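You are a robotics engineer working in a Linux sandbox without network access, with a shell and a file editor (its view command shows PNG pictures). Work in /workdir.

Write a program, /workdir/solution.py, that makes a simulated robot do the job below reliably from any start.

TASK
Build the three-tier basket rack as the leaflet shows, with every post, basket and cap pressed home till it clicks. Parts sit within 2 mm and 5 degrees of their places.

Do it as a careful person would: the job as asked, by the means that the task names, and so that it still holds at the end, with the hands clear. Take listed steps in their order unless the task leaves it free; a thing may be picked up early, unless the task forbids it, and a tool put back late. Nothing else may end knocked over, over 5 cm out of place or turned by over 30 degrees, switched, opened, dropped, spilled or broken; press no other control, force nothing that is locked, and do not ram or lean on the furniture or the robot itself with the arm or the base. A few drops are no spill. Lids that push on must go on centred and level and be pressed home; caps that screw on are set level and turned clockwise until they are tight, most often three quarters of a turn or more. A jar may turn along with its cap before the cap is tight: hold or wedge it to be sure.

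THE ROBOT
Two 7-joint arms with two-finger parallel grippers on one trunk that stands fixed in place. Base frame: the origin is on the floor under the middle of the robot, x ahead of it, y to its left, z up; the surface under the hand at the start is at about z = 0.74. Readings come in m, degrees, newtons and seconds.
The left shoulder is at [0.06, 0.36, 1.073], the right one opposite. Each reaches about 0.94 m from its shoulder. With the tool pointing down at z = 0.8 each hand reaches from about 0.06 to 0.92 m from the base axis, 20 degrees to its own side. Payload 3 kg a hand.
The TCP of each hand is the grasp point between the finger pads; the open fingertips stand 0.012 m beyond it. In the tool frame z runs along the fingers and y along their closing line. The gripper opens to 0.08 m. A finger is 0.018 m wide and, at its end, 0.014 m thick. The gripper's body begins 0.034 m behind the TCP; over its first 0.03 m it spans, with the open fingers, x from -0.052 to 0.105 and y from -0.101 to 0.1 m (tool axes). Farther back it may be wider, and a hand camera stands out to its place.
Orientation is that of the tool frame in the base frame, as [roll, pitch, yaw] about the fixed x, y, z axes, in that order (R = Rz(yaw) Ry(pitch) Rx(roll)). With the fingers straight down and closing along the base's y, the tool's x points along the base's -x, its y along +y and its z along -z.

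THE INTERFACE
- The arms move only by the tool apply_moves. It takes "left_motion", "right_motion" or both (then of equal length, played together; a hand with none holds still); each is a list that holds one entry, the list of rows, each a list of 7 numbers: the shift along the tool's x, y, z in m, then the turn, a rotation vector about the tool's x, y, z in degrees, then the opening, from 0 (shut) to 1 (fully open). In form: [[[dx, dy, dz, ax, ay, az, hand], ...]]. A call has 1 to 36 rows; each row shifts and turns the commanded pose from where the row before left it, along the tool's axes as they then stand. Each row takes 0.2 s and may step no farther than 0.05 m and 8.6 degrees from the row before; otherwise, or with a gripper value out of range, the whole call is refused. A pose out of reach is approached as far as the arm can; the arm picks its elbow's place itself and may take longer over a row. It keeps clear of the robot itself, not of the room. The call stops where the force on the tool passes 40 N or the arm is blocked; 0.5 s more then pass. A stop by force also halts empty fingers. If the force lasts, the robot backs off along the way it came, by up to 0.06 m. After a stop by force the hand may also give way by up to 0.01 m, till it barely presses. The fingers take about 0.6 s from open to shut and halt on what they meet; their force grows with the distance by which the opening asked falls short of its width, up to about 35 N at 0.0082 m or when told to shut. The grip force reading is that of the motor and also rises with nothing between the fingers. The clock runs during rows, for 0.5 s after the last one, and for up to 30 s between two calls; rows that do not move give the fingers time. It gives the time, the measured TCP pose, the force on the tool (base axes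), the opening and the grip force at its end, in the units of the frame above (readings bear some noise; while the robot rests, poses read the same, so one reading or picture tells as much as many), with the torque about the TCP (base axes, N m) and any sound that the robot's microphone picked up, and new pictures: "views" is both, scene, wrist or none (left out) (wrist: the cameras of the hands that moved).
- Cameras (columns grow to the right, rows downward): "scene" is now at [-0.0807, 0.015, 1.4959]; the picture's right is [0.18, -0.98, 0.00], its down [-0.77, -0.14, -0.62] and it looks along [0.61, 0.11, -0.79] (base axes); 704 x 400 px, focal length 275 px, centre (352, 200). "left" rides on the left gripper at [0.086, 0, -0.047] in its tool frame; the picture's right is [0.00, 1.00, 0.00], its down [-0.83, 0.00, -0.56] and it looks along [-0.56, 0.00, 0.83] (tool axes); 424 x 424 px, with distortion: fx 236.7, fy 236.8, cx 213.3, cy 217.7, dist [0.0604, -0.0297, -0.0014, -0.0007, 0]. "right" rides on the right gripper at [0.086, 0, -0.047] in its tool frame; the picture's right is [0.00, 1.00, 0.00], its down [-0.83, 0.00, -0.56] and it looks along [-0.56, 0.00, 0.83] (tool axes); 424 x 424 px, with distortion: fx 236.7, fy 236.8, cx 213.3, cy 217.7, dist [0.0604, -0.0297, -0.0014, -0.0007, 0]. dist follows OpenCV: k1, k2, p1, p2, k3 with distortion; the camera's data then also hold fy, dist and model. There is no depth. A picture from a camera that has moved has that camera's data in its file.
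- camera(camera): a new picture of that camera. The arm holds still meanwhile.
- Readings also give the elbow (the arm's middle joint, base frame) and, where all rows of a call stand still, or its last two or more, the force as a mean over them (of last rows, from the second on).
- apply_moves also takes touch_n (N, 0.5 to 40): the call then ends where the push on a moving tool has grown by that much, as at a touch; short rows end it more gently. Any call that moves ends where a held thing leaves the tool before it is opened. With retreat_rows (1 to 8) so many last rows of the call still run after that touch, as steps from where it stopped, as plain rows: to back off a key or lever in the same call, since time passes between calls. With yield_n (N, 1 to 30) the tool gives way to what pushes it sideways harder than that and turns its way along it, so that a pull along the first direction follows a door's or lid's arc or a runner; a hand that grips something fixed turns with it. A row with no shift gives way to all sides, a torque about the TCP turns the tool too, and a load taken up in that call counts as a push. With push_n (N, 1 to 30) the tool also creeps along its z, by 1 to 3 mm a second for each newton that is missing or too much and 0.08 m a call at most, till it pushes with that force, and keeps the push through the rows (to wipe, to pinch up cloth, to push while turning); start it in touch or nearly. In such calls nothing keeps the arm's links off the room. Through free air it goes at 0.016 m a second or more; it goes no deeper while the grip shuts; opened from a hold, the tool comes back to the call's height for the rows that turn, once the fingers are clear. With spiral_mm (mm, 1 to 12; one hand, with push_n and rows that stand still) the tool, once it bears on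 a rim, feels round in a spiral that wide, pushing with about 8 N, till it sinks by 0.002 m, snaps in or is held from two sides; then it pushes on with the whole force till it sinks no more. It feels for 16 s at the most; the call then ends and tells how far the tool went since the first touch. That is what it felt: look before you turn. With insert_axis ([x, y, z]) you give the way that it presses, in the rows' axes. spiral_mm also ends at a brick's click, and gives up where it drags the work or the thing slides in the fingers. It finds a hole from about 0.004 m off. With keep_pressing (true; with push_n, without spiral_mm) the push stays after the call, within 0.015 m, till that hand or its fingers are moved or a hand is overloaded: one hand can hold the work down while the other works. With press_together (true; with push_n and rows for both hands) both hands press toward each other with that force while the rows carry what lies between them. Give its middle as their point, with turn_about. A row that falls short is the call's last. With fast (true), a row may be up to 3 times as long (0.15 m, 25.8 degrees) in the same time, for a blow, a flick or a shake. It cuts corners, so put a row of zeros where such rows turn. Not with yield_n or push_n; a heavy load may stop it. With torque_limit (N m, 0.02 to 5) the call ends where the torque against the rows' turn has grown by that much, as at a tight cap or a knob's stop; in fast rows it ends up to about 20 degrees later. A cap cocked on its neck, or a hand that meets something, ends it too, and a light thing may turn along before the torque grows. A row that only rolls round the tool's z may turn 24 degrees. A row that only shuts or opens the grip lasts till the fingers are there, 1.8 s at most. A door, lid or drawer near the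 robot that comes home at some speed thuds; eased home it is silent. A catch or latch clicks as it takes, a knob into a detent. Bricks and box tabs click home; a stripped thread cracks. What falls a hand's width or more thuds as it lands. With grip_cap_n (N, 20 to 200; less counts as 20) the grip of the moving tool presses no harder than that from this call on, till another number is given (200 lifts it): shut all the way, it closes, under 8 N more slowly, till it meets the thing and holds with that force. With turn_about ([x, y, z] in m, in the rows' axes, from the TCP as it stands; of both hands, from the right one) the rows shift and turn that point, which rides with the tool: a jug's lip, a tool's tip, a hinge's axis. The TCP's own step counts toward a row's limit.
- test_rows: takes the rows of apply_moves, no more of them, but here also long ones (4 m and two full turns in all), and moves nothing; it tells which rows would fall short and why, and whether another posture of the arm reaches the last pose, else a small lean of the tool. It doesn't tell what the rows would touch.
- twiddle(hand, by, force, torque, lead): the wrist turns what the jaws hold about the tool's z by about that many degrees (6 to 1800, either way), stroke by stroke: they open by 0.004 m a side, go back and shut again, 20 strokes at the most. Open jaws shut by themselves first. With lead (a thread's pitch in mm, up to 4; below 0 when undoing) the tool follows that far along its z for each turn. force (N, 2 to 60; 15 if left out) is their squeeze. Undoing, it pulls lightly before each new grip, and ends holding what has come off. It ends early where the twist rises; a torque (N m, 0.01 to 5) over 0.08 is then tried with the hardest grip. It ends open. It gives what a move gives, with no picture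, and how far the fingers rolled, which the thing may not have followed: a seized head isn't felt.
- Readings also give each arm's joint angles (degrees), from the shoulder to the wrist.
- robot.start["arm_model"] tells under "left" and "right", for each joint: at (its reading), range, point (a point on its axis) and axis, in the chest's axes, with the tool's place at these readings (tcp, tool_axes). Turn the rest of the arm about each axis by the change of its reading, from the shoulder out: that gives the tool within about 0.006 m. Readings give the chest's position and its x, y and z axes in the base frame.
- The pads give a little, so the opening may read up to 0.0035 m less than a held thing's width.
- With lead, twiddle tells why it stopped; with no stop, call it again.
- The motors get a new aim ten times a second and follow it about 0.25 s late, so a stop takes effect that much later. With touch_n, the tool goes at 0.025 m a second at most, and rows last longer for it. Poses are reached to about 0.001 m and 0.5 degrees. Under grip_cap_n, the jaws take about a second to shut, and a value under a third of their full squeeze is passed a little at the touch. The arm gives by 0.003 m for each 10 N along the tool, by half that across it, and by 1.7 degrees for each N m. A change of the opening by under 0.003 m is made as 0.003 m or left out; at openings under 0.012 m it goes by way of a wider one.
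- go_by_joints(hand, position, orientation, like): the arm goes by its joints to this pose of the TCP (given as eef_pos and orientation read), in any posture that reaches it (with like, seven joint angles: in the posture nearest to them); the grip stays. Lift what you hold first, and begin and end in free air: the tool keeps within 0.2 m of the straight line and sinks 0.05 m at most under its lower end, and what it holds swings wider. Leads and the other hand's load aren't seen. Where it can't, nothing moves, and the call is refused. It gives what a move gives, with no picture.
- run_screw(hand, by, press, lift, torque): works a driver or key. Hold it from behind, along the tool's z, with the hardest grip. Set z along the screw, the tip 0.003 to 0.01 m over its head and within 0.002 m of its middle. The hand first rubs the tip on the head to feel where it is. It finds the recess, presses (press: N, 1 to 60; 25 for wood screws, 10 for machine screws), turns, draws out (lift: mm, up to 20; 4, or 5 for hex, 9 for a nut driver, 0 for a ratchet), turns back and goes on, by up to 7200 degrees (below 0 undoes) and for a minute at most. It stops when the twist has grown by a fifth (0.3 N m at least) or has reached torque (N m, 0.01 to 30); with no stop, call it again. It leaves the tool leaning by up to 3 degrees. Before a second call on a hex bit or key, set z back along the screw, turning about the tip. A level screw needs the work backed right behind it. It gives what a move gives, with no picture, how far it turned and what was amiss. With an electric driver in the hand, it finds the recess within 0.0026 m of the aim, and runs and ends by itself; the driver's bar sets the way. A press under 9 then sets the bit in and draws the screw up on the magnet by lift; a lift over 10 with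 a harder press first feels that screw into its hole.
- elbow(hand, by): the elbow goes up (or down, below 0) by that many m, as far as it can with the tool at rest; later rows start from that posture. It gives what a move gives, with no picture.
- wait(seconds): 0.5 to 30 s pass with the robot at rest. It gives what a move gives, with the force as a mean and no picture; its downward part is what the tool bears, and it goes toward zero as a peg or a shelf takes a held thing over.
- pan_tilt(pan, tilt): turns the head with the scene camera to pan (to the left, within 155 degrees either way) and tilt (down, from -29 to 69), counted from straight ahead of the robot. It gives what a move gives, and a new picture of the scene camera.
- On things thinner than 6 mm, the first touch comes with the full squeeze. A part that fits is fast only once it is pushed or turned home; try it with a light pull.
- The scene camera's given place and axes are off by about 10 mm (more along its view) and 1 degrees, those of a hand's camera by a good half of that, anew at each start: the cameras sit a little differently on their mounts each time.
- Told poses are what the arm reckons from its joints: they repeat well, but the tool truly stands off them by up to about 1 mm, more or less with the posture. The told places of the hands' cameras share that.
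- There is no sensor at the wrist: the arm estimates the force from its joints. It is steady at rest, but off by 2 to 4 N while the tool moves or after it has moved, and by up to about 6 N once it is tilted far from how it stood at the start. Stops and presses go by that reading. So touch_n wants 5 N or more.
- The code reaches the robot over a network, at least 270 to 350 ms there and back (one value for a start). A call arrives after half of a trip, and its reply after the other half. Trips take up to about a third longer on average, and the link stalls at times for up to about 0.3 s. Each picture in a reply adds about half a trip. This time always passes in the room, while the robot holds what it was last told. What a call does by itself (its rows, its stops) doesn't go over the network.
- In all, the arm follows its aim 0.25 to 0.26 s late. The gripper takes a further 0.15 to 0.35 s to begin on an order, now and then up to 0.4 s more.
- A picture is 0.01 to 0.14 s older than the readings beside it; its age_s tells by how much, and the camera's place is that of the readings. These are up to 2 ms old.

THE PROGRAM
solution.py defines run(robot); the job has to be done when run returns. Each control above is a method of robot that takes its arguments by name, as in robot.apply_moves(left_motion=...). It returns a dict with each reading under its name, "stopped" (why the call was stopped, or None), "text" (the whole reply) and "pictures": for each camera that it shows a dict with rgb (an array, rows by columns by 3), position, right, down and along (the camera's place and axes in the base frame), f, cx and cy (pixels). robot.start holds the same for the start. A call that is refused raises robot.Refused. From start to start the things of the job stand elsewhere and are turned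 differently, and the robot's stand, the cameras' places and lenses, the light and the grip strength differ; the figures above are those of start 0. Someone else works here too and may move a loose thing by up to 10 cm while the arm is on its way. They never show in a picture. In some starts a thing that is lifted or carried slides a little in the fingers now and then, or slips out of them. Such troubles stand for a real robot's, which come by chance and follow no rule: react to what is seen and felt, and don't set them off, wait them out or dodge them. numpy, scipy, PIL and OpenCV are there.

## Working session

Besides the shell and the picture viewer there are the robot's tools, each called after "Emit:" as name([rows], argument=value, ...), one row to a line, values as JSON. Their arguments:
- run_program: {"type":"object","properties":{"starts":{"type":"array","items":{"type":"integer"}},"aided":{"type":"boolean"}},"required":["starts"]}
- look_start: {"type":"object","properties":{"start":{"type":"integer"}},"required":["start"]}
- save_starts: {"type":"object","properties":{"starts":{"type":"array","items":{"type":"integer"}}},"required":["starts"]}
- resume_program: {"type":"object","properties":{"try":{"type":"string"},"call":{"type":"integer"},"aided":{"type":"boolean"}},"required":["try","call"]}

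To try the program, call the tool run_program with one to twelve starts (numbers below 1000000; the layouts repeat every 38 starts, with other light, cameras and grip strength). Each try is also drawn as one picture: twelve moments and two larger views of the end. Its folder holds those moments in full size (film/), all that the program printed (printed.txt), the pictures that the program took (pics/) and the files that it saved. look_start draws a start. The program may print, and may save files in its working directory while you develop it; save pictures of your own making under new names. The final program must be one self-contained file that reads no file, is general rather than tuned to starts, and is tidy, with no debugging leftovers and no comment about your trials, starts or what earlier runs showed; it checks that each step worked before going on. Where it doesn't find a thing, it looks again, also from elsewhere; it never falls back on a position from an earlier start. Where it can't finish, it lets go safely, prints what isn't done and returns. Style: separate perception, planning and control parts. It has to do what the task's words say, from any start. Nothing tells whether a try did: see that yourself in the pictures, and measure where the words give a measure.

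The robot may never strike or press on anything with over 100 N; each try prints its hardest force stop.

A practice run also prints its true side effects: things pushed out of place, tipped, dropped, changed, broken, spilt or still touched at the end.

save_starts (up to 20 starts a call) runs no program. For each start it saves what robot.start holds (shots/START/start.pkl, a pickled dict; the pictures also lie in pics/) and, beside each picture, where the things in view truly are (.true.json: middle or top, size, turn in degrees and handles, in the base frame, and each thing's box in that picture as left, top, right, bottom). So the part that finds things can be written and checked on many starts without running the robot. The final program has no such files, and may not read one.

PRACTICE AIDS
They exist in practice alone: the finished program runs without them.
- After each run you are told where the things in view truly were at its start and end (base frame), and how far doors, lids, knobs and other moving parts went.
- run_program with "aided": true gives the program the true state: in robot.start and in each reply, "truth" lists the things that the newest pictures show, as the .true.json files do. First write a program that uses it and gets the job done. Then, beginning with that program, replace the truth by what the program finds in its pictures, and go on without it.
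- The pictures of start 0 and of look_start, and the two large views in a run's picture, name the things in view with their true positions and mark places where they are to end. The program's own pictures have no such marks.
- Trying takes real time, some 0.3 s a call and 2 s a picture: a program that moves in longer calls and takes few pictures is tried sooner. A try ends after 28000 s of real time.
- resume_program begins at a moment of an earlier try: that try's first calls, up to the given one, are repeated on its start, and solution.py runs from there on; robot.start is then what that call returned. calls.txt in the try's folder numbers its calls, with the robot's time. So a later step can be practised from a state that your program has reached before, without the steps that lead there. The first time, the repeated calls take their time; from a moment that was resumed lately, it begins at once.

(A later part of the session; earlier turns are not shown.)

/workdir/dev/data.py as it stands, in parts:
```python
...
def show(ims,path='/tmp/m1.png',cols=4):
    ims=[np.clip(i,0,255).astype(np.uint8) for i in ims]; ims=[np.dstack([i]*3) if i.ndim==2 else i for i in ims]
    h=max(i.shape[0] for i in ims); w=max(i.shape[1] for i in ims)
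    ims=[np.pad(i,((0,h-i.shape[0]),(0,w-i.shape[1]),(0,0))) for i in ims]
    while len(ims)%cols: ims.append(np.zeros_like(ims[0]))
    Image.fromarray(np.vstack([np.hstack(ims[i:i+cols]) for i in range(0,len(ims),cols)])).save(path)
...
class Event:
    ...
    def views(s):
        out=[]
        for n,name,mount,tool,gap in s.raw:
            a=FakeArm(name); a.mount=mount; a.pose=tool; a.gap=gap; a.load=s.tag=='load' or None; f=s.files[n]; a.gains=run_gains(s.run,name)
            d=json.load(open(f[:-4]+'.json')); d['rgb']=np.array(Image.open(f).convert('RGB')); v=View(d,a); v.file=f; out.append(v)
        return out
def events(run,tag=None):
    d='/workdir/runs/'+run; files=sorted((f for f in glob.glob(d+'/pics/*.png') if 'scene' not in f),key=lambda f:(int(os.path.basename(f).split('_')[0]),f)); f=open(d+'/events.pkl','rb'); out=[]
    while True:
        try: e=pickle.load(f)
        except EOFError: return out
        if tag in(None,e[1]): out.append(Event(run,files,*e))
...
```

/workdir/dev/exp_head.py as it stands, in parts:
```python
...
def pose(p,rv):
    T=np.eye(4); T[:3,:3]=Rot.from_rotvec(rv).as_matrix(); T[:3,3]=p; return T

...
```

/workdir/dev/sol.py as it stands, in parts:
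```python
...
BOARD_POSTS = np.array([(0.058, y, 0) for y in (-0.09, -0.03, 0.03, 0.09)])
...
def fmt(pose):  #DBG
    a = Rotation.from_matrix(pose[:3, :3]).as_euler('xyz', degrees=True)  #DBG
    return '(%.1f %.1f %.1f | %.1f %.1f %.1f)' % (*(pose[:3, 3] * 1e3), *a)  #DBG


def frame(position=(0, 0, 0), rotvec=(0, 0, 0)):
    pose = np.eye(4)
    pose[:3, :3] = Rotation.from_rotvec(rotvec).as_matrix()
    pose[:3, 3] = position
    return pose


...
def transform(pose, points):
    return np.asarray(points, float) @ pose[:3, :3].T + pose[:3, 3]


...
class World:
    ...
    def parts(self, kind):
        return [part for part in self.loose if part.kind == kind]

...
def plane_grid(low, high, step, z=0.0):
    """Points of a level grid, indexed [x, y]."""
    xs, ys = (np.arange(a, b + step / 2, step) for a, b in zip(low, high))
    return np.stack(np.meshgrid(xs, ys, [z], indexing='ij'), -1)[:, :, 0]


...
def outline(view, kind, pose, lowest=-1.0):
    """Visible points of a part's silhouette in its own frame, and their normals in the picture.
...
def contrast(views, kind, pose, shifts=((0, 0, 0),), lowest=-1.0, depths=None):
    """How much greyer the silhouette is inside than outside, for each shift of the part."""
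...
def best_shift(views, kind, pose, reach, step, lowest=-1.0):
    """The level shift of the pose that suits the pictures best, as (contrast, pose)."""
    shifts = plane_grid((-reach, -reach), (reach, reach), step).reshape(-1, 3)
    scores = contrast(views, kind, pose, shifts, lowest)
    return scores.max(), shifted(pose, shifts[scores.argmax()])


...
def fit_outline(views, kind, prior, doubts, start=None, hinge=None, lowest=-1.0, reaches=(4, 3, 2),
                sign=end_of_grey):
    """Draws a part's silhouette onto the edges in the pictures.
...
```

```bash
cd /workdir/runs; sed -n 1,100p 041_start219/log.txt | cut -c1-170 | grep -v "TEXT\|elbow" | sed -n 1,90p; sed -n 330,350p 041_start194/log.txt | grep -v elbow| cut -c1-200
```

```text
   48 calibrated left 6 0.19 [ 0.0033  0.0015 -0.0052  0.0003  0.0057  0.001 ] (505.6 -41.3 750.4 | 0.0 0.0 176.0)
   54    off 11 2.2 0.4 (446.8 181.0 1032.0 | 180.0 -4.8 101.0) [2.0, -18.7, 23.7, 142.6, 3.8, 57.2, -56.7]
   93 calibrated right 6 0.18 [ 0.0017  0.0006 -0.014   0.003   0.0014  0.0002] (505.7 -40.3 750.1 | 0.0 0.0 175.9)
   93    posts [0.66, 0.79, 0.79, 0.71, 0.66, 0.61, 0.23, 0.53, 0.19, 0.38, 0.19, 0.37]
   93    spots [0.99, 0.99, 0.99, 0.97, 0.46, 0.44, 0.41, 0.4, 0.37, 0.37, 0.31]
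   93 survey {'post': 7, 'cap': 0, 'divider': 2, 'blue': 1, 'pink': 1, 'yellow': 1} table 0.7402 edge 0.354
  119    fallen fits post [(0.46, 79, -50), (0.52, 112, -81), (0.47, 78, -49), (0.53, 105, -86), (0.48, 98, 130), (0.6, 71, 98), (0.54, 101, 131), (0.53, 78, 93)]
  119    cap fits [(1.38, 1, 0.7411), (1.09, 1, 0.74), (2.02, 1, 0.7408), (1.31, 180, 0.7655), (1.31, 69, 0.7479), (1.38, 65, 0.7482), (1.47, 64, 0.7477), (1.42, 65, 0.74
  119    spot [0.435 0.408 0.74 ] ('cap', '(431.8 404.1 740.8 | 0.2 -0.7 -0.0)')
  132    refined blue (504.0 -45.9 750.2 | 0.0 0.0 175.9) (505.5 -42.3 751.6 | 0.5 -0.0 175.6)
  132    fallen fits post [(0.66, 90, -80), (0.57, 86, -82), (0.66, 91, -79), (0.57, 85, -83), (0.65, 91, 102), (0.51, 95, 101), (0.6, 89, 102), (0.55, 94, 101)]
  132    cap fits [(1.01, 1, 0.7395), (0.72, 0, 0.7397), (1.24, 1, 0.7391), (1.09, 179, 0.764), (1.9, 70, 0.7475), (1.79, 79, 0.7496), (1.5, 94, 0.7529), (1.37, 127, 0.75
  132    spot [0.39  0.099 0.74 ] ('cap', '(391.7 113.1 747.5 | 69.6 -8.9 -5.2)')
  150    fallen fits post [(0.34, 114, -38), (0.46, 106, 36), (0.5, 101, 35), (0.52, 4, 174), (0.35, 65, 141), (0.59, 77, -145), (0.55, 78, -144)]
  150    cap fits [(0.98, 0, 0.7489), (0.4, 0, 0.749), (1.04, 1, 0.7476), (1.15, 179, 0.7714), (1.42, 1, 0.7406), (1.17, 0, 0.7405), (1.87, 1, 0.7404), (1.38, 179, 0.7652
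  150    spot [ 0.387 -0.504  0.74 ] ('cap', '(386.8 -501.0 740.4 | -0.5 -0.5 0.0)')
  163    fallen fits post [(0.34, 110, -64), (0.54, 94, -75), (0.54, 99, -72), (0.45, 87, -82), (0.35, 70, 115), (0.67, 84, 106), (0.36, 69, 114), (0.48, 91, 102)]
  163    cap fits [(1.42, 1, 0.7405), (1.22, 0, 0.7403), (1.93, 1, 0.7402), (1.39, 179, 0.7652), (1.57, 64, 0.7473), (1.4, 65, 0.7475), (1.44, 66, 0.7479), (1.31, 135, 0.
  163    spot [ 0.417 -0.183  0.74 ] ('cap', '(415.2 -181.3 740.2 | 0.1 -0.7 -0.0)')
  182    fallen fits post [(0.58, 67, -79), (0.59, 65, -77), (0.59, 67, -79), (0.52, 62, -73), (0.63, 114, 102), (0.65, 116, 103), (0.6, 113, 102), (0.59, 118, 107)]
  182    spot [ 0.414 -0.069  0.752] None
  205    fallen fits post [(0.56, 92, -5), (0.51, 98, 7), (0.57, 73, -15), (0.63, 99, -89), (0.57, 85, 176), (0.66, 79, -179), (0.53, 104, 168), (0.49, 82, 91)]
  205    spot [ 0.393 -0.084  0.74 ] None
  226    fallen fits post [(0.57, 68, -76), (0.45, 66, -69), (0.53, 64, -72), (0.62, 74, -81), (0.55, 112, 105), (0.51, 115, 110), (0.58, 116, 108), (0.61, 103, 96)]
  226    spot [ 0.414 -0.069  0.752] None
  254    fallen fits post [(0.6, 93, 1), (0.5, 94, 9), (0.52, 99, 2), (0.49, 103, 4), (0.58, 84, -178), (0.51, 85, -173), (0.52, 82, -176), (0.48, 72, -176)]
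  254    spot [ 0.393 -0.084  0.74 ] None
  271    refined yellow (680.1 -395.4 750.2 | 0.0 0.0 133.7) (678.8 -394.2 751.5 | -0.0 0.3 133.7)
  271    spots []
  278    spots []
  287    spots [0.49]
  302    fallen fits post [(0.0, 102, -78), (0.0, 90, -24), (0.0, 78, -11), (0.0, 90, -78), (0.0, 78, 102), (0.0, 90, 156), (0.0, 102, 168), (0.0, 90, 102)]
  302    spot [ 0.6   -0.243  0.749] None
  310    fallen fits post [(0.12, 64, -29), (0.09, 64, -36), (0.1, 61, -42), (0.11, 66, -24), (0.12, 116, 152), (0.09, 117, 144), (0.07, 119, 139), (0.12, 114, 155)]
  310    spot [ 0.6   -0.243  0.749] None
  320    spots [0.32, 0.32]
  329    spots []
  346    refined pink (674.0 206.9 750.2 | 0.0 0.0 103.3) (672.2 206.5 751.8 | 0.0 0.2 103.2)
  346    spots []
  363    spots []
  377    spots []
  391    spots []
  407    spots []
  421    spots [0.44]
  444    fallen fits post [(0.46, 66, -75), (0.5, 75, -81), (0.5, 73, -80), (0.48, 86, -91), (0.46, 109, 101), (0.48, 107, 100), (0.46, 96, 89), (0.48, 100, 93)]
  444    spot [ 0.411 -0.06   0.753] None
  467    fallen fits post [(0.44, 59, 34), (0.45, 67, 61), (0.36, 81, -92), (0.42, 82, 1), (0.42, 122, -148), (0.49, 113, -126), (0.33, 98, 86), (0.43, 100, -178)]
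  467    spot [ 0.411 -0.06   0.753] None
  487    spots [0.5, 0.35, 0.34]
  503    fallen fits post [(0.62, 94, 83), (0.55, 117, -77), (0.33, 105, 70), (0.47, 112, -90), (0.66, 88, -96), (0.48, 68, 99), (0.32, 76, -110), (0.46, 67, 90)]
  503    spot [ 0.447 -0.081  0.754] None
  518    fallen fits post [(0.71, 90, 86), (0.56, 101, -9), (0.5, 67, 6), (0.33, 117, -5), (0.68, 88, -95), (0.51, 77, 169), (0.56, 111, -174), (0.34, 63, 174)]
  518    spot [ 0.447 -0.081  0.754] None
  530    spots [0.37]
  542    spots []
  552    spots [0.31]
  552 stock {'post': 7, 'cap': 4, 'divider': 2, 'blue': 1, 'pink': 1, 'yellow': 1}
  552 site cost 0.494
  552 site (594.0 -71.0 750.2 | 0.0 0.0 90.0)
  552 pick blue (505.5 -42.3 751.6 | 0.5 -0.0 175.6)
  552    grasp right fit 0.0 [176.  -0.  11.] 0.147
  557    off 8 2.3 0.6 (515.1 160.1 999.8 | -180.0 0.0 -169.3) [35.7, -3.8, -11.9, 134.5, -0.5, 48.9, 35.1]
  562    off 0 2.1 0.2 (420.0 409.0 1120.2 | 180.0 0.0 180.0) [-2.7, -34.9, -4.1, 144.3, -2.6, 70.7, -5.2]
  571    locate blue (505.5 -42.3 751.6 | 0.5 -0.0 175.6) -> (506.2 -39.9 750.3 | 0.2 -0.4 176.0)
  576    locate blue (506.2 -39.9 750.3 | 0.2 -0.4 176.0) -> (507.6 -81.9 750.4 | 0.0 -0.5 176.3)
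  578    grasp right fit 0.0 [176.  -0.  12.] 0.132
  580    locate blue (507.6 -81.9 750.4 | 0.0 -0.5 176.3) -> (506.5 -94.9 750.5 | 0.2 -0.3 176.3)
  582    STOP stopped in row 2 (right hand): the force on the tool passed its limit at 40 N (the readings are from after the stop); the commanded pose is now the measured
  582 TROUBLE the right arm met something on its way
 1222    posts [0.34, 0.2]
 1222    spots [0.34]
 1222 survey {'post': 0, 'cap': 0, 'divider': 1, 'blue': 0, 'pink': 0, 'yellow': 0} table 0.7399 edge 0.255
 1222 stock {'post': 0, 'cap': 0, 'divider': 1, 'blue': 0, 'pink': 0, 'yellow': 0}
 1222 pick divider (330.0 255.0 748.9 | 0.0 0.0 92.0)
 1232    locate divider (330.0 255.0 748.9 | 0.0 0.0 92.0) -> (331.2 255.0 749.0 | 0.1 0.1 90.4)
 1232    grasp left fit 28.57 [-90.   0.   0.] 0.032
 1238    follow 0.93 (330.4 255.0 749.0 | 0.2 0.1 90.0)
 1238    locate divider (331.2 255.0 749.0 | 0.1 0.1 90.4) -> (330.4 255.0 749.0 | 0.2 0.1 90.0)
 1245    grip divider 0.002 [-0.9, -1.2, 1.2]
 1248 fit divider left
 1258    held 0.88 (0.6 0.4 40.4 | -179.7 0.0 -0.1) -> (0.6 -0.8 40.4 | -179.1 0.0 0.1)
 1258    rack (358.1 -54.1 926.2 | 0.0 0.0 89.4)
 1277    poke (-0.3 -0.1 -0.6 | -0.0 0.2 0.0) [-1.1, -0.2, 2.3]
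 1277    held 0.81 (0.6 -0.8 40.4 | -179.1 0.0 0.1) -> (0.6 -1.0 40.4 | -178.6 0.0 -0.1)
 1277    in slot (0.3 0.1 -0.6 | 0.5 0.2 -0.1)
 1289    tab -0.3
```

```bash
cd /workdir/runs; grep -n -B9 -A6 "TROUBLE" 041_start215/log.txt | cut -c1-200 | head -50; echo; grep -n -B6 -A1 "TROUBLE" 041_start197/log.txt | cut -c1-200
```

```text
155-  566    rack (670.6 40.9 838.5 | 0.0 0.0 89.2)
156-  574    poke (-1.0 -0.4 11.1 | -0.4 0.1 -0.3) [0.3, 0.0, -1.2]
157-  582    poke (-0.9 0.1 7.9 | -0.3 0.2 -0.2) [0.8, -1.5, -0.3]
158-  591    poke (-1.4 -0.8 7.2 | -0.3 0.1 -0.2) [1.0, -1.2, -0.2]
159-  595    peek 0.373 0.012 0.03 [ 0.152 -0.001  0.157]
160-  595    held (1.8 -62.1 39.7 | -171.9 -2.0 179.9)
161-  595    rack not seen
162-  598    rack not seen
163-  602    rack not seen
164:  605 TROUBLE the rack was not seen
165-  605 fit yellow right
166-  608    peek 0.374 0.006 0.029 [ 0.154 -0.001  0.157]
167-  608    held (1.1 -62.2 39.9 | -171.9 -1.9 180.0)
168-  608    rack not seen
169-  611    rack not seen
170-  614    rack not seen
171:  618 TROUBLE the rack was not seen
172-  618 put aside right (779.5 -302.6 755.7 | -3.5 2.3 168.1) [169.   0.  12.]
173-  629    down at (0.8 0.1 0.7 | 0.2 -0.5 0.3)
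174-  674    posts [0.1, 0.18, 0.36]
175-  674    spots [0.99, 0.98, 0.96, 0.89, 0.39]
176-  674 survey {'post': 0, 'cap': 0, 'divider': 2, 'blue': 0, 'pink': 0, 'yellow': 1} table 0.7397 edge 0.44999999999999996
177-  690    cap fits [(1.42, 1, 0.7403), (1.01, 0, 0.7399), (2.02, 0, 0.7404), (1.37, 179, 0.765), (1.35, 68, 0.748), (1.5, 65, 0.7482), (1.38, 64, 0.7475), (1.44, 65, 0.7479), (1.46, 65, 0.7481)]

138-  538    heard snap
139-  538    press 20 (707.2 -35.2 946.0 | -179.9 0.5 -159.3) 0.0161
140-  542 pick post (663.0 -242.0 749.1 | 0.0 0.0 0.0)
141-  542    grasp right fit 0.06 [0. 0. 0.] 0.177
142-  545    locate post (663.0 -242.0 749.1 | 0.0 0.0 0.0) -> (673.6 -241.1 749.1 | -0.0 0.0 -0.0)
143-  552    grip post 0.0 [0.8, -0.8, 0.2]
144:  554 TROUBLE the fingers missed the post
145-  579    off 6 2.4 0.2 (543.4 355.4 1120.8 | 180.0 -0.0 180.0) [4.2, -13.0, -3.3, 125.9, -0.7, 67.0, 1.0]
```

```bash
cd /workdir/dev; cat data.py | head -60; ls /workdir/runs/041_start219 | head -20; ls /workdir/runs/041_start219/pics | wc -l; awk '$0 ~ /5[678][0-9]\./' /workdir/runs/041_start219/calls.txt | cut -c1-150 | head -30
```

```text
import sys,pickle,json,glob,os,time
sys.path.insert(0,'/workdir/dev')
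from sol import *
from PIL import Image
np.set_printoptions(precision=4,suppress=True,linewidth=170)
class FakeArm:
    def __init__(s,name): s.name=name; s.mount=np.zeros(6); s.side=SIDES[name]; s.load=None; s.gains=None
CT=frame((.086,0,-.047),Rotation.from_matrix(np.column_stack([[0,1,0],[-0.8261,0,-0.5635],[-0.5635,0,0.8261]])).as_rotvec())
def picview(f,arm,gap=.08):
    d=json.load(open(f[:-4]+'.json')); d['rgb']=np.array(Image.open(f).convert('RGB'))
    told=frame(d['position'],Rotation.from_matrix(np.column_stack([d['right'],d['down'],d['along']])).as_rotvec())
    arm.pose=told@inverse(CT); arm.gap=gap; v=View(d,arm); v.file=f; return v
def truth(s): return json.load(open(f'/workdir/shots/{s%38}/pics/000_scene.true.json'))['things']
STARTS=[6,11,23,4,7,13,16,22,28,31,34]
def load(s,calibrated=True):
    arms={n:FakeArm(n) for n in SIDES}; out=[]
    if calibrated and os.path.exists(f'/tmp/mount{s}.pkl'):
        m=pickle.load(open(f'/tmp/mount{s}.pkl','rb'))
        for n in arms: arms[n].mount=m[n]
    d=glob.glob(f'/workdir/runs/01[78]_start{s}')[0]
    files=sorted(f for f in glob.glob(d+'/pics/*.png') if 'scene' not in f)
    if os.path.exists(d+'/views.pkl'): tags=[x[0] for x in pickle.load(open(d+'/views.pkl','rb'))]
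    else: tags=[l.split()[2] for l in open(d+'/printed.txt') if l.startswith('SHOT')]
    for f,t in zip(files,['start']*2+tags):
        v=picview(f,arms['left' if 'left' in f else 'right']); v.tag=t; out.append(v)
    return arms,out
def true_basket(s,c):
    t=[t for t in truth(s) if t['name'].endswith(c+' basket')][0]
    return level_frame((*t['centre'][:2],.751),t['yaw']),t['tilt']
def show(ims,path='/tmp/m1.png',cols=4):
    ims=[np.clip(i,0,255).astype(np.uint8) for i in ims]; ims=[np.dstack([i]*3) if i.ndim==2 else i for i in ims]
    h=max(i.shape[0] for i in ims); w=max(i.shape[1] for i in ims)
    ims=[np.pad(i,((0,h-i.shape[0]),(0,w-i.shape[1]),(0,0))) for i in ims]
    while len(ims)%cols: ims.append(np.zeros_like(ims[0]))
    Image.fromarray(np.vstack([np.hstack(ims[i:i+cols]) for i in range(0,len(ims),cols)])).save(path)
def unplain(x):
    if isinstance(x,list): return [unplain(i) for i in x]
    if isinstance(x,tuple) and len(x)==2 and isinstance(x[0],str) and x[0] in('World','Part'): return {'World':World,'Part':Part}[x[0]](**{k:unplain(v) for k,v in x[1].items() if k!='site'})
    return x
@functools.lru_cache(None)
def run_gains(run,name):
    if 'white_balance' not in globals(): return None
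    for f in sorted(glob.glob(f'/workdir/runs/{run}/pics/*_{name}.png'),key=lambda f:int(os.path.basename(f).split('_')[0])):
        g=white_balance(np.array(Image.open(f).convert('RGB'),np.float32))
        if g is not None: return g
class Event:
    def __init__(s,run,files,clock,tag,views,data):
        s.run,s.files,s.clock,s.tag,s.raw=run,files,clock,tag,views; s.__dict__.update({k:unplain(v) for k,v in data.items()})
    @property
    def views(s):
        out=[]
        for n,name,mount,tool,gap in s.raw:
            a=FakeArm(name); a.mount=mount; a.pose=tool; a.gap=gap; a.load=s.tag=='load' or None; f=s.files[n]; a.gains=run_gains(s.run,name)
            d=json.load(open(f[:-4]+'.json')); d['rgb']=np.array(Image.open(f).convert('RGB')); v=View(d,a); v.file=f; out.append(v)
        return out
def events(run,tag=None):
    d='/workdir/runs/'+run; files=sorted((f for f in glob.glob(d+'/pics/*.png') if 'scene' not in f),key=lambda f:(int(os.path.basename(f).split('_')[0]),f)); f=open(d+'/events.pkl','rb'); out=[]
    while True:
        try: e=pickle.load(f)
        except EOFError: return out
calls.txt
events.pkl
film
film.png
log.txt
pics
printed.txt
solution.py
304
403 560.2 s apply_moves
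404 561.9 s elbow
405 562.2 s test_rows
406 565.1 s apply_moves
407 565.5 s test_rows
408 568.1 s apply_moves
409 568.5 s test_rows
410 571.1 s apply_moves
411 571.4 s camera
412 573.0 s apply_moves
413 575.7 s apply_moves
414 576.0 s camera
415 577.7 s apply_moves
416 579.7 s apply_moves
417 580.1 s camera
418 581.6 s apply_moves
419 581.9 s test_rows
420 583.8 s apply_moves
421 584.2 s test_rows
422 587.1 s apply_moves
423 587.4 s test_rows
```

```bash
cd /workdir/dev; cat src/12_parts.py
```

```text
# ======================================================================================
# Perception: posts, caps and dividers from close by
# ======================================================================================

def outline(view, kind, pose, lowest=-1.0):
    """Visible points of a part's silhouette in its own frame, and their normals in the picture.

    Points below the height `lowest` on the part are left out, as a holder may hide them.
    """
    hulls = []
    for body in BODIES[kind]:
        pixels = view.project(transform(pose, body))
        order = cv2.convexHull(pixels.astype(np.float32), returnPoints=False).ravel()
        sides = np.roll(pixels[order], -1, 0) - pixels[order]
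        hulls.append((body[order], pixels[order], sides, unit(sides[:, ::-1] * [1, -1] + 1e-9)))
    anchors, normals = [], []
    for number, (corners, pixels, sides, outward) in enumerate(hulls):
        along = np.r_[0, np.cumsum(np.linalg.norm(sides, axis=1))]
        places = np.interp(np.linspace(0, along[-1], int(np.clip(along[-1] / 2, 8, 150)), endpoint=False),
                           along, np.arange(len(along)))
        side, part = places.astype(int), (places % 1)[:, None]
        points = corners[side] * (1 - part) + np.roll(corners, -1, 0)[side] * part
        beside = view.project(transform(pose, points)) + 1.5 * outward[side]
        _, others, _, walls = hulls[1 - number]
        free = ((beside[:, None] - others) * walls).sum(2).max(1) > 0
        free &= (points[:, 2] >= lowest) & (sample_pixels(view.clear, beside) > 0.99)
        anchors.append(points[free])
        normals.append(outward[side][free])
    return np.vstack(anchors), np.vstack(normals)


def contrast(views, kind, pose, shifts=((0, 0, 0),), lowest=-1.0, depths=None):
    """How much greyer the silhouette is inside than outside, for each shift of the part."""
    scores, depths = [], depths or ((0.8, 1.6) if kind == 'divider' else (1.5, 3.0))
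    for view in views:
        anchors, normals = outline(view, kind, pose, lowest)
        if len(anchors) > 10:
            pixels = view.project(transform(pose, anchors) + np.asarray(shifts)[:, None])
            scores.append(np.mean([sample_pixels(view.grey, pixels - depth * normals)
                                   - sample_pixels(view.grey, pixels + (depth + 0.5) * normals)
                                   for depth in depths], axis=(0, 2)))
    return np.mean(scores, 0) if scores else np.zeros(len(shifts))


def best_shift(views, kind, pose, reach, step, lowest=-1.0):
    """The level shift of the pose that suits the pictures best, as (contrast, pose)."""
    shifts = plane_grid((-reach, -reach), (reach, reach), step).reshape(-1, 3)
    scores = contrast(views, kind, pose, shifts, lowest)
    return scores.max(), shifted(pose, shifts[scores.argmax()])


def change_across(view, pixels, step):
    """How much the colour differs between a step before and a step beyond each pixel."""
    return np.linalg.norm(sample_pixels(view.colour, pixels + step) - sample_pixels(view.colour, pixels - step), axis=-1)


def end_of_grey(view, pixels, normals):
    """How surely grey ends at these pixels: the sign of a part that rests on wood."""
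    return np.maximum(sample_pixels(view.grey, pixels - 2 * normals) - sample_pixels(view.grey, pixels + 2 * normals), 0)


def end_of_smooth(view, pixels, normals):
    """How surely a smooth area ends at these pixels: the sign of a part against any background."""
    inside = change_across(view, pixels - 3.2 * normals, 0.7 * normals)
    return ramp(change_across(view, pixels, normals) - 1.5 * inside, 0, 0.12)


def nearest_edges(view, pixels, normals, reach, sign):
    """Along each normal, the pixel of the sharpest edge that shows the sign, and how sure it is."""
    steps = np.arange(-reach, reach + 0.1, 0.5)
    lines = pixels[:, None] + steps[:, None] * normals[:, None]
    shown = sign(view, lines, normals[:, None])
    strength = (change_across(view, lines, 0.5 * normals[:, None]) * shown).astype(float) ** 4 + 1e-20
    peak = strength.argmax(1)
    strength *= np.abs(np.arange(len(steps)) - peak[:, None]) <= 3
    offsets = strength @ steps / strength.sum(1)
    return pixels + offsets[:, None] * normals, ramp(shown[np.arange(len(peak)), peak], 0.1, 0.5)


def fit_outline(views, kind, prior, doubts, start=None, hinge=None, lowest=-1.0, reaches=(4, 3, 2),
                sign=end_of_grey):
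    """Draws a part's silhouette onto the edges in the pictures.

    `doubts` are the prior's standard deviations: three shifts, and three turns in degrees, in the
    frame `hinge` (the part's middle if left out). Returns the pose and the share of it that fits.
    """
    hinge = prior @ frame(MIDDLES[kind]) if hinge is None else hinge
    scale = np.r_[doubts[:3], np.radians(doubts[3:])]

    def place(values):
        return hinge @ frame(*np.split(values[:6] * scale, 2)) @ inverse(hinge) @ prior

    offset = inverse(hinge) @ (prior if start is None else start) @ inverse(prior) @ hinge
    values = np.r_[np.r_[offset[:3, 3], Rotation.from_matrix(offset[:3, :3]).as_rotvec()] / scale, 0]
    for reach in reaches:
        pose, matches = place(values), []
        for view in views:
            anchors, normals = outline(view, kind, pose, lowest)
            if len(anchors) > 10:
                edges, sure = nearest_edges(view, view.project(transform(pose, anchors)), normals, reach, sign)
                matches.append((view, anchors, normals, edges, sure))
        if not matches:
            return pose, 0.0

        def misses(values):
            return np.concatenate([((view.project(transform(place(values), anchors)) - edges)
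                                    * normals).sum(1) + 0.5 * values[6]
                                   for view, anchors, normals, edges, _ in matches])

        sure = np.concatenate([match[4] for match in matches])
        miss = misses(values)
        slopes = np.column_stack([misses(values + 0.01 * step) - miss for step in np.eye(7)]) / 0.01
        change = np.zeros(7)
        for _ in range(6):
            weighted = slopes.T * (0.7 * sure / (1 + ((miss + slopes @ change) / (0.25 * reach)) ** 2))
            change = -np.linalg.solve(weighted @ slopes + np.eye(7), weighted @ miss + values)
        values = values + change
    return place(values), float(np.mean((np.abs(misses(values)) < 1.0) * (sure > 0.3)))


def sight_post(views, guess):
    """The exact pose of a post that stands near the guess, or None."""
    score, start = best_shift(views, 'post', guess, 0.016, 0.001, lowest=0.025)
    for sign, enough in ((end_of_grey, 0.55), (end_of_smooth, 0.44)):
        pose, share = fit_outline(views, 'post', start, (0.003, 0.003, 0.0003, 0.7, 0.7, 0.01), lowest=0.025, sign=sign)
        if score > 0.25 and share > enough:
            return pose
    return None


def sight_divider(views, guess):
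    """The exact pose of a divider that stands near the guess, or None."""
    _, pose = max((best_shift(views, 'divider', guess @ frame(rotvec=np.radians(turn) * UP),
                              0.012, 0.0015, lowest=0.018) for turn in range(-6, 7, 3)),
                  key=lambda item: item[0])
    pose, share = fit_outline(views, 'divider', pose, (0.003, 0.003, 0.0005, 2, 0.5, 3), lowest=0.018)
    return pose if share > 0.32 else None


def resting_axes():
    """The directions that the axis of a cap at rest can have."""
    tilts, turns = np.radians([69, 90, 134]), np.radians(np.arange(0, 360, 20))
    return [UP, -UP] + [np.array([np.sin(t) * np.cos(a), np.sin(t) * np.sin(a), np.cos(t)])
                        for t in tilts for a in turns]


def centred(kind, middle, axis):
    return axis_frame(middle, axis) @ frame(-MIDDLES[kind])


def end_for_end(post):
    return post @ frame(POST_LENGTH * UP, (np.pi, 0, 0))


def fit_cap(views, spot, surfaces_at):
    """The best fit of a cap that rests on one of the surfaces near the spot: (quality, pose)."""
    level, tilted = [], []
    for surface in surfaces_at(spot, 0.02):
        upright = frame(np.r_[spot[:2], surface])
        middle = transform(best_shift(views, 'cap', upright, 0.018, 0.0015)[1], MIDDLES['cap'])
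        for shape, axis in [('cap in ring', UP), ('cap top', UP)] + [('cap', axis) for axis in resting_axes()]:
            choice = (*best_shift(views, shape, centred(shape, middle, axis), 0.004, 0.001), shape, surface)
            (level if abs(axis[2]) > 0.99 else tilted).append(choice)
    fits = []
    for _, pose, shape, surface in level + sorted(tilted, key=lambda choice: -choice[0])[:5]:
        turn = 1.5 if abs(pose[2, 2]) > 0.99 else 5
        pose, share = fit_outline(views, shape, pose, (0.001, 0.001, 0.001, turn, turn, 0.01), reaches=(3, 2))
        likelihood = 0.13 * (tilt_of(pose) < 15) - 0.3 * (shape == 'cap top') \
            - 0.3 * (surface not in surfaces_at(transform(pose, MIDDLES['cap']), 0.007))
        fits.append((share + contrast(views, shape, pose)[0] + likelihood, pose))
    log('   cap fits', [(round(float(q), 2), round(tilt_of(p)), round(float(p[2, 3]), 4)) for q, p in fits])  #DBG
    global FITS; FITS = fits  #DBG
    return max(fits, key=lambda fit: fit[0])


def fallen_poses(kind, spot):
    """The ways in which a dropped post or divider can come to rest with its middle over a spot."""
    if kind == 'post':
        tilts, turns, half_thickness = (90, 78, 102, 65, 115), range(0, 180, 6), POST_RADIUS
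    else:
        tilts, turns, half_thickness = (90,), range(0, 360, 6), 0.001
    lying = [level_frame(spot + half_thickness * UP, turn) @ frame(rotvec=(np.radians(tilt), 0, 0))
             for tilt in tilts for turn in turns]
    return [shifted(pose @ frame(-MIDDLES[kind]), abs(pose[2, 2]) * MIDDLES[kind]) for pose in lying] + \
        [frame(spot)] * (kind == 'post')


def fit_fallen(views, kind, spot, surfaces):
    """The best fit of a dropped post or divider that covers the spot: (quality, pose)."""
    choices = []
    for surface in surfaces:
        for pose in fallen_poses(kind, np.r_[spot[:2], surface]):
            shifts = (spot - transform(pose, POINTS[kind])) * [1, 1, 0]
            scores = contrast(views, kind, pose, shifts, depths=(6,))
            choices.append((scores.max(), shifted(pose, shifts[scores.argmax()])))
    starts = [pose for _, pose in sorted(choices, key=lambda choice: -choice[0])[:4]]
    if kind == 'post':
        starts += [end_for_end(pose) for pose in starts if tilt_of(pose) > 45]
    doubts = (0.004, 0.004, 0.004, 5, 5, 0.01 if kind == 'post' else 5)
    fits = [fit_outline(views, kind, pose, doubts, reaches=(8, 5, 3, 2, 2)) for pose in starts]
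    fits = [(share + contrast(views, kind, pose)[0], pose) for pose, share in fits]
    log('   fallen fits', kind, [(round(float(q), 2), round(tilt_of(p)), round(np.degrees(np.arctan2(p[1, 2], p[0, 2])))) for q, p in fits])  #DBG
    return max(fits, key=lambda fit: fit[0])


def follow(view, kind, pose):
    """The pose of a resting part after a small shift, or None if it is no longer there."""
    for shape, enough in [(kind, 0.4)] + [('cap top', 0.7)] * bool(kind == 'cap' and tilt_of(pose) < 15):
        _, start = best_shift([view], shape, pose, 0.006, 0.001)
        found, share = fit_outline([view], shape, start, (0.001, 0.001, 0.0004, 1, 1, 0.01), reaches=(3, 2))
        log('   follow', shape, round(share, 2), fmt(found))  #DBG
        if share > enough:
            return found
    return None


def move_grid(**reaches):
    """All moves (three shifts, three turns in degrees) within (reach, step) on the named axes."""
    ranges = [reaches.get(axis, (0, 1)) for axis in ('x', 'y', 'z', 'roll', 'pitch', 'yaw')]
    return np.array(list(itertools.product(*(np.arange(-reach, reach + step / 2, step) for reach, step in ranges))))


def best_move(view, kind, pose, hinge, moves, doubts):
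    """Of small moves in the frame `hinge`, the pose with the clearest outline."""
    anchors, normals = outline(view, kind, pose)
    if len(anchors) < 10:
        return pose
    turns = Rotation.from_rotvec(moves[:, 3:], degrees=True).as_matrix()
    points = transform(inverse(hinge) @ pose, anchors) @ turns.transpose(0, 2, 1) + moves[:, None, :3]
    pixels = view.project(transform(hinge, points))
    telling = (pixels * normals).sum(2).std(0) + 1e-6
    clearness = end_of_smooth(view, pixels, normals) @ telling / telling.sum()
    best = moves[np.argmax(clearness - 0.015 * np.log1p(((moves / doubts) ** 2).sum(1)))]
    return hinge @ frame(best[:3], np.radians(best[3:])) @ inverse(hinge) @ pose


def follow_divider(view, pose):
    """The pose of a divider that is seen edge on, after a small shift across it, or None."""
    doubts = np.array([0.0001, 0.001, 0.0001, 0.3, 0.05, 1])
    start = best_move(view, 'divider', pose, pose @ frame(MIDDLES['divider']),
                      move_grid(y=(0.006, 0.0005), yaw=(3, 0.5)), doubts)
    pose, share = fit_outline([view], 'divider', start, doubts, lowest=0.018, reaches=(2, 2), sign=end_of_smooth)
    log('   follow', round(share, 2), fmt(pose))  #DBG
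    return pose if share > 0.5 else None


def post_slide(view, held):
    """How far a post that hangs in the fingers has slid down, by the dark bore in its top."""
    shifts = move_grid(y=(0.004, 0.0005), z=(0.013, 0.0005))[:, :3] + 0.007 * UP
    bore = transform(held, rings([(0.0072, POST_LENGTH + 0.0007)], 32))
    pixels = view.project(transform(view.tool, bore + shifts[:, None]))
    outward = unit(pixels - pixels.mean(1, keepdims=True))
    light = np.log(view.light + 10)
    edge = sample_pixels(light, pixels + 1.2 * outward) - sample_pixels(light, pixels - 2 * outward)
    scores = np.clip(edge, -0.3, 0.3).mean(1)
    return shifts[scores.argmax(), 2] if scores.max() > 0.17 else 0.0


def cap_slide(view, held, hinge):
    """How far a cap has slid toward the fingertips, by its outline."""
    moves = move_grid(x=(0.003, 0.001), y=(0.004, 0.0005), z=(0.006, 0.001)) + [0, 0, 0.004, 0, 0, 0]
    pose = best_move(view, 'cap', view.tool @ held, hinge, moves, np.array([0.0005, 0.002, 0.002, 1, 1, 1]))
    return (inverse(view.tool) @ pose - held)[2, 3]


def sight_held(view, kind, held):
    """A post's, cap's or divider's pose in the tool frame, starting from the expected one, or None.

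    One picture hardly shows how deep the part hangs, so that is kept unless it has clearly slid.
    """
    hinge = view.tool @ frame((0, 0, 0.003))
    if kind == 'divider':
        doubts = np.array([0.0001, 0.0012, 0.0001, 0.5, 0.05, 0.4])
        searches = [move_grid(y=(0.003, 0.0004), roll=(1.5, 0.3)), move_grid(y=(0.001, 0.00025), yaw=(1.5, 0.3))]
    else:
        slide = cap_slide(view, held, hinge) if kind == 'cap' else post_slide(view, held) * (held[2, 2] < -0.9)
        log('   slide', round(slide * 1e3, 1))  #DBG
        held = shifted(held, slide * UP) if slide > 0.0027 else held
        doubts = np.array([0.001, 0.0012, 0.0001, 0.5, 0.8, 0.01])
        across = move_grid(y=(0.0048, 0.0004), roll=(1.5, 0.3))
        searches = [across, move_grid(x=(0.005, 0.0005), pitch=(10, 0.5)), across]
    expected = pose = view.tool @ held
    for moves in searches:
        pose = best_move(view, kind, pose, hinge, moves, doubts)
    prior = pose if difference(expected, pose)[0] > 0.004 else expected
    pose, share = fit_outline([view], kind, prior, doubts, pose, hinge, reaches=(2, 2, 1.5), sign=end_of_smooth)
    log('   held', round(share, 2), fmt(held), '->', fmt(inverse(view.tool) @ pose))  #DBG
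    return inverse(view.tool) @ pose if share > 0.4 else None
```

```bash
cd /workdir/dev; cat > /tmp/a.py <<'EOF'
from data import *
E=[e for e in events('041_start219','locate') if 565<e.clock<585]
ims=[np.array(Image.open(e.views[0].file).convert('RGB')) for e in E]
E=[e for e in events('041_start197','locate') if 540<e.clock<548]
v=E[0].views[0]
ims.append(np.array(Image.open(v.file).convert('RGB')))
show(ims,cols=4)
print(len(ims))
s,st=best_shift([v],'post',E[0].part.pose,0.016,0.001,lowest=0.025); print(s,fmt(st))
sh=plane_grid((-.016,-.004),(.016,.004),.002).reshape(-1,3); sc=contrast([v],'post',E[0].part.pose,sh,0.025).reshape(17,5); print(sc.T.round(2))
for st in (E[0].part.pose,st):
  for sign in (end_of_grey,end_of_smooth):
    p,share=fit_outline([v],'post',st,(0.003, 0.003, 0.0003, 0.7, 0.7, 0.01), lowest=0.025, sign=sign); print(fmt(p),share)
EOF
./py -W ignore /tmp/a.py
```

```text
4
0.5874355 (674.0 -241.0 749.1 | 0.0 0.0 0.0)
[[0.02 0.01 0.03 0.05 0.06 0.07 0.08 0.07 0.05 0.05 0.05 0.07 0.08 0.1  0.13 0.13 0.1 ]
 [0.11 0.1  0.11 0.14 0.15 0.17 0.2  0.21 0.2  0.17 0.16 0.17 0.2  0.26 0.29 0.25 0.19]
 [0.17 0.17 0.16 0.18 0.21 0.25 0.32 0.37 0.37 0.35 0.35 0.38 0.44 0.53 0.52 0.41 0.35]
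 [0.17 0.17 0.16 0.16 0.18 0.22 0.25 0.28 0.3  0.34 0.36 0.39 0.44 0.52 0.53 0.45 0.38]
 [0.15 0.15 0.16 0.16 0.18 0.18 0.18 0.15 0.14 0.15 0.16 0.17 0.19 0.23 0.26 0.24 0.21]]
(663.5 -241.1 749.1 | 0.0 -0.1 -0.0) 0.8805970149253731
(663.2 -241.5 749.1 | -0.1 -0.1 0.0) 0.7313432835820896
(673.6 -241.1 749.1 | -0.0 0.0 -0.0) 0.6911764705882353
(673.3 -241.4 749.1 | -0.1 0.0 -0.0) 0.6176470588235294
```

View /tmp/m1.png

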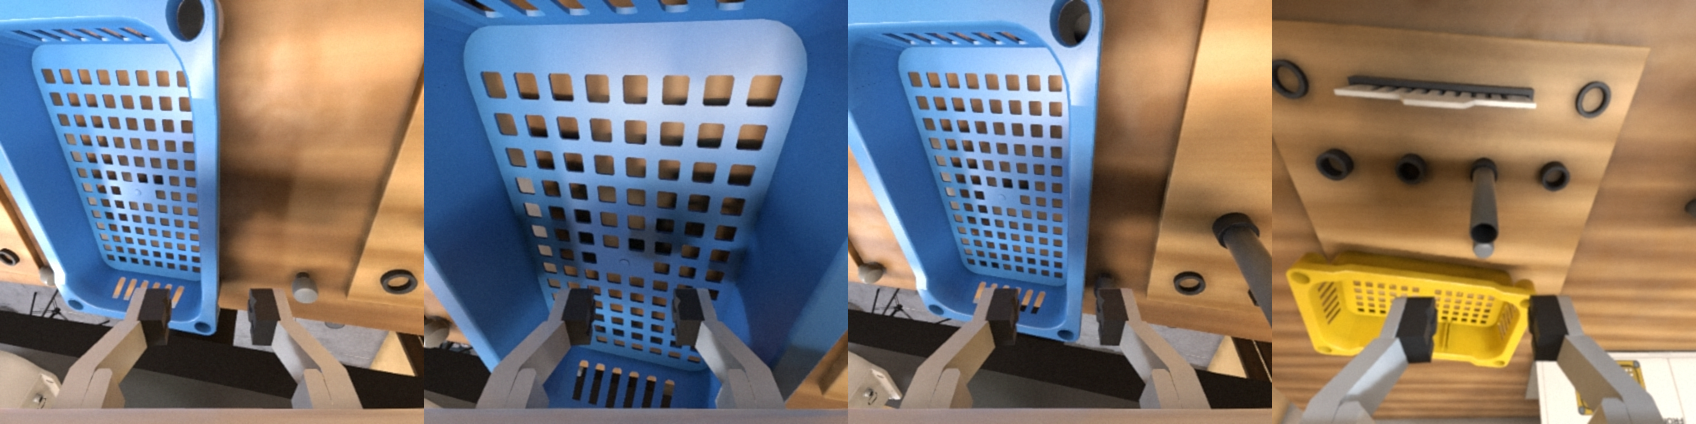

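```bash
cd /workdir/dev; cat > /tmp/a.py <<'EOF'
from data import *
e=events('041_start219','survey')[0]; V=e.views; w=e.world
print([p.pose[:2,3].round(3) for p in w.parts('post')])
H=np.vstack([transform(b,BOARD_POSTS) for b in w.boards]); print(H)
for h in H:
    q,p=best_shift(V,'post',frame(h),.004,.002,.025)
    print(h[:2],round(q,2),[round(float(contrast([v],'post',p,lowest=.025)[0]),2) for v in V if len(outline(v,'post',p,.025)[0])>10])
E=[e for e in events('041_start215','rack') if 560<e.clock<606]
ims=[np.array(Image.open(e.views[0].file).convert('RGB')) for e in E][:4]
show(ims,cols=4)
for e in E: print(e.clock,fmt(e.before),e.result is not None and fmt(e.result))
EOF
./py -W ignore /tmp/a.py; sed -n 148,160p /workdir/runs/041_start215/log.txt; sed -n 176,215p /workdir/runs/041_start215/log.txt | grep -v "fits\|elbow" | cut -c1-160
```

```text
[array([0.478, 0.215]), array([0.474, 0.156]), array([0.483, 0.275]), array([0.487, 0.335]), array([ 0.491, -0.443]), array([ 0.49 , -0.384]), array([ 0.49 , -0.324])]
[[ 0.4738  0.1577  0.7492]
 [ 0.4785  0.2175  0.7492]
 [ 0.4832  0.2774  0.7492]
 [ 0.4879  0.3372  0.7492]
 [ 0.49   -0.444   0.7492]
 [ 0.49   -0.384   0.7492]
 [ 0.49   -0.324   0.7492]
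 [ 0.49   -0.264   0.7492]]
[0.4738 0.1577] 0.79 [0.82, 0.86, 0.83, 0.89, 0.76, 0.57]
[0.4785 0.2175] 0.66 [0.85, 0.85, 0.87, 0.84, 0.7]
[0.4832 0.2774] 0.8 [0.77, 0.86, 0.89, 0.85, 0.62]
[0.4879 0.3372] 0.72 [0.71, 0.82, 0.87, 0.79, 0.42]
[ 0.49  -0.444] 0.68 [0.85, 0.86, 0.33, 0.38, 0.75, 0.79, 0.81]
[ 0.49  -0.384] 0.59 [0.79, 0.79, 0.26, 0.23, 0.64, 0.74, 0.7]
[ 0.49  -0.324] 0.52 [0.56, 0.64, 0.6, 0.17, 0.14, 0.47, 0.8, 0.8]
[ 0.49  -0.264] 0.43 [0.3, 0.51, 0.69, 0.26, 0.04, 0.28, 0.8, 0.59]
566.1 (672.6 41.3 837.7 | 0.0 0.0 89.8) (670.6 40.9 838.5 | 0.0 0.0 89.2)
595.4 (670.6 40.9 838.5 | 0.0 0.0 89.2) False
  551    elbow right 0.08 -> 0.04 [-18.  43.  16.]
  551    locate yellow (777.3 -305.0 749.7 | 0.0 0.0 168.5) -> (777.7 -304.2 751.3 | 0.5 0.2 168.6)
  555    locate yellow (777.7 -304.2 751.3 | 0.5 0.2 168.6) -> (777.0 -303.4 751.4 | 0.3 0.3 168.5)
  558    grip yellow 0.014 [0.8, -0.9, 0.8]
  559 fit yellow right
  566    peek 0.376 0.014 0.028 [ 0.153 -0.001  0.158]
  566    held (0.1 -60.0 42.3 | -169.0 0.2 180.0)
  566    rack (670.6 40.9 838.5 | 0.0 0.0 89.2)
  574    poke (-1.0 -0.4 11.1 | -0.4 0.1 -0.3) [0.3, 0.0, -1.2]
  582    poke (-0.9 0.1 7.9 | -0.3 0.2 -0.2) [0.8, -1.5, -0.3]
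  591    poke (-1.4 -0.8 7.2 | -0.3 0.1 -0.2) [1.0, -1.2, -0.2]
  595    peek 0.373 0.012 0.03 [ 0.152 -0.001  0.157]
  595    held (1.8 -62.1 39.7 | -171.9 -2.0 179.9)
  674 survey {'post': 0, 'cap': 0, 'divider': 2, 'blue': 0, 'pink': 0, 'yellow': 1} table 0.7397 edge 0.44999999999999996
  690    spot [0.486 0.456 0.74 ] ('cap', '(485.3 453.4 740.4 | -0.2 -0.3 0.0)')
  704    spot [ 0.489 -0.303  0.74 ] ('cap', '(488.4 -305.2 740.9 | -0.4 -0.7 0.0)')
  712    spot [ 0.465 -0.159  0.74 ] ('cap', '(465.5 -157.5 764.3 | -179.4 -0.2 -0.0)')
  716    off 0 2.2 0.4 (420.0 -406.0 1119.7 | -180.0 0.0 -180.0) [-26.4, -36.0, 16.2, 144.3, 10.1, 71.2, -16.7]
  725    spot [0.582 0.537 0.74 ] ('cap', '(582.2 534.0 764.1 | -179.6 -0.3 -0.0)')
  725 stock {'post': 0, 'cap': 4, 'divider': 2, 'blue': 0, 'pink': 0, 'yellow': 1}
  725 shift pink [-1.00000000e-01 -1.11022302e-16  0.00000000e+00]
  725 pick pink (779.5 92.9 837.7 | 0.0 0.0 73.0)
  725    grasp left fit 0.9 [-107.   -0.  -12.] 0.132
  732    locate pink (779.5 92.9 837.7 | 0.0 0.0 73.0) -> (781.3 91.3 842.6 | 0.6 -2.2 76.9)
  736    locate pink (781.3 91.3 842.6 | 0.6 -2.2 76.9) -> (781.9 90.6 842.7 | 0.5 -1.9 76.9)
  739    grip pink 0.014 [1.9, 0.8, 0.7]
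  752 pick yellow (778.4 -305.8 749.7 | 0.0 0.0 168.4)
  752    grasp right fit 0.66 [168.  -0.  12.] 0.066
  769    locate yellow (778.4 -305.8 749.7 | 0.0 0.0 168.4) -> (777.6 -303.7 750.9 | 0.4 0.4 168.0)
  773    locate yellow (777.6 -303.7 750.9 | 0.4 0.4 168.0) -> (777.1 -303.3 751.1 | 0.3 0.2 168.1)
  776    grip yellow 0.0143 [1.7, -1.6, 1.6]
  777 fit yellow right
  784    peek 0.38 0.003 0.006 [ 0.149 -0.035  0.157]
  784    held (-21.1 -59.8 43.4 | -169.0 0.2 -179.9)
  784    rack (677.7 87.8 838.0 | 0.0 0.0 76.4)
  793    poke (0.6 0.1 7.4 | 0.0 0.4 0.1) [1.7, -1.2, -2.3]
  802    poke (1.3 0.1 2.6 | 0.1 -0.6 0.1) [0.9, -1.9, -1.7]
  818    rack (677.0 88.2 927.6 | 0.0 0.0 76.7)
  826    heard snap
  826    press 24 (678.7 88.1 939.7 | -180.0 0.2 166.7) 0.0
  828 pick cap (485.3 453.4 740.4 | -0.2 -0.3 0.0)
  828    grasp left fit -0.08 [0. 0. 0.] 0.177
  834    follow cap 0.9 (485.2 453.4 740.4 | -0.1 -0.5 0.0)
  834    locate cap (485.3 453.4 740.4 | -0.2 -0.3 0.0) -> (485.2 453.4 740.4 | -0.1 -0.5 0.0)
  841    grip cap 0.0203 [0.0, 1.5, -0.3]
```

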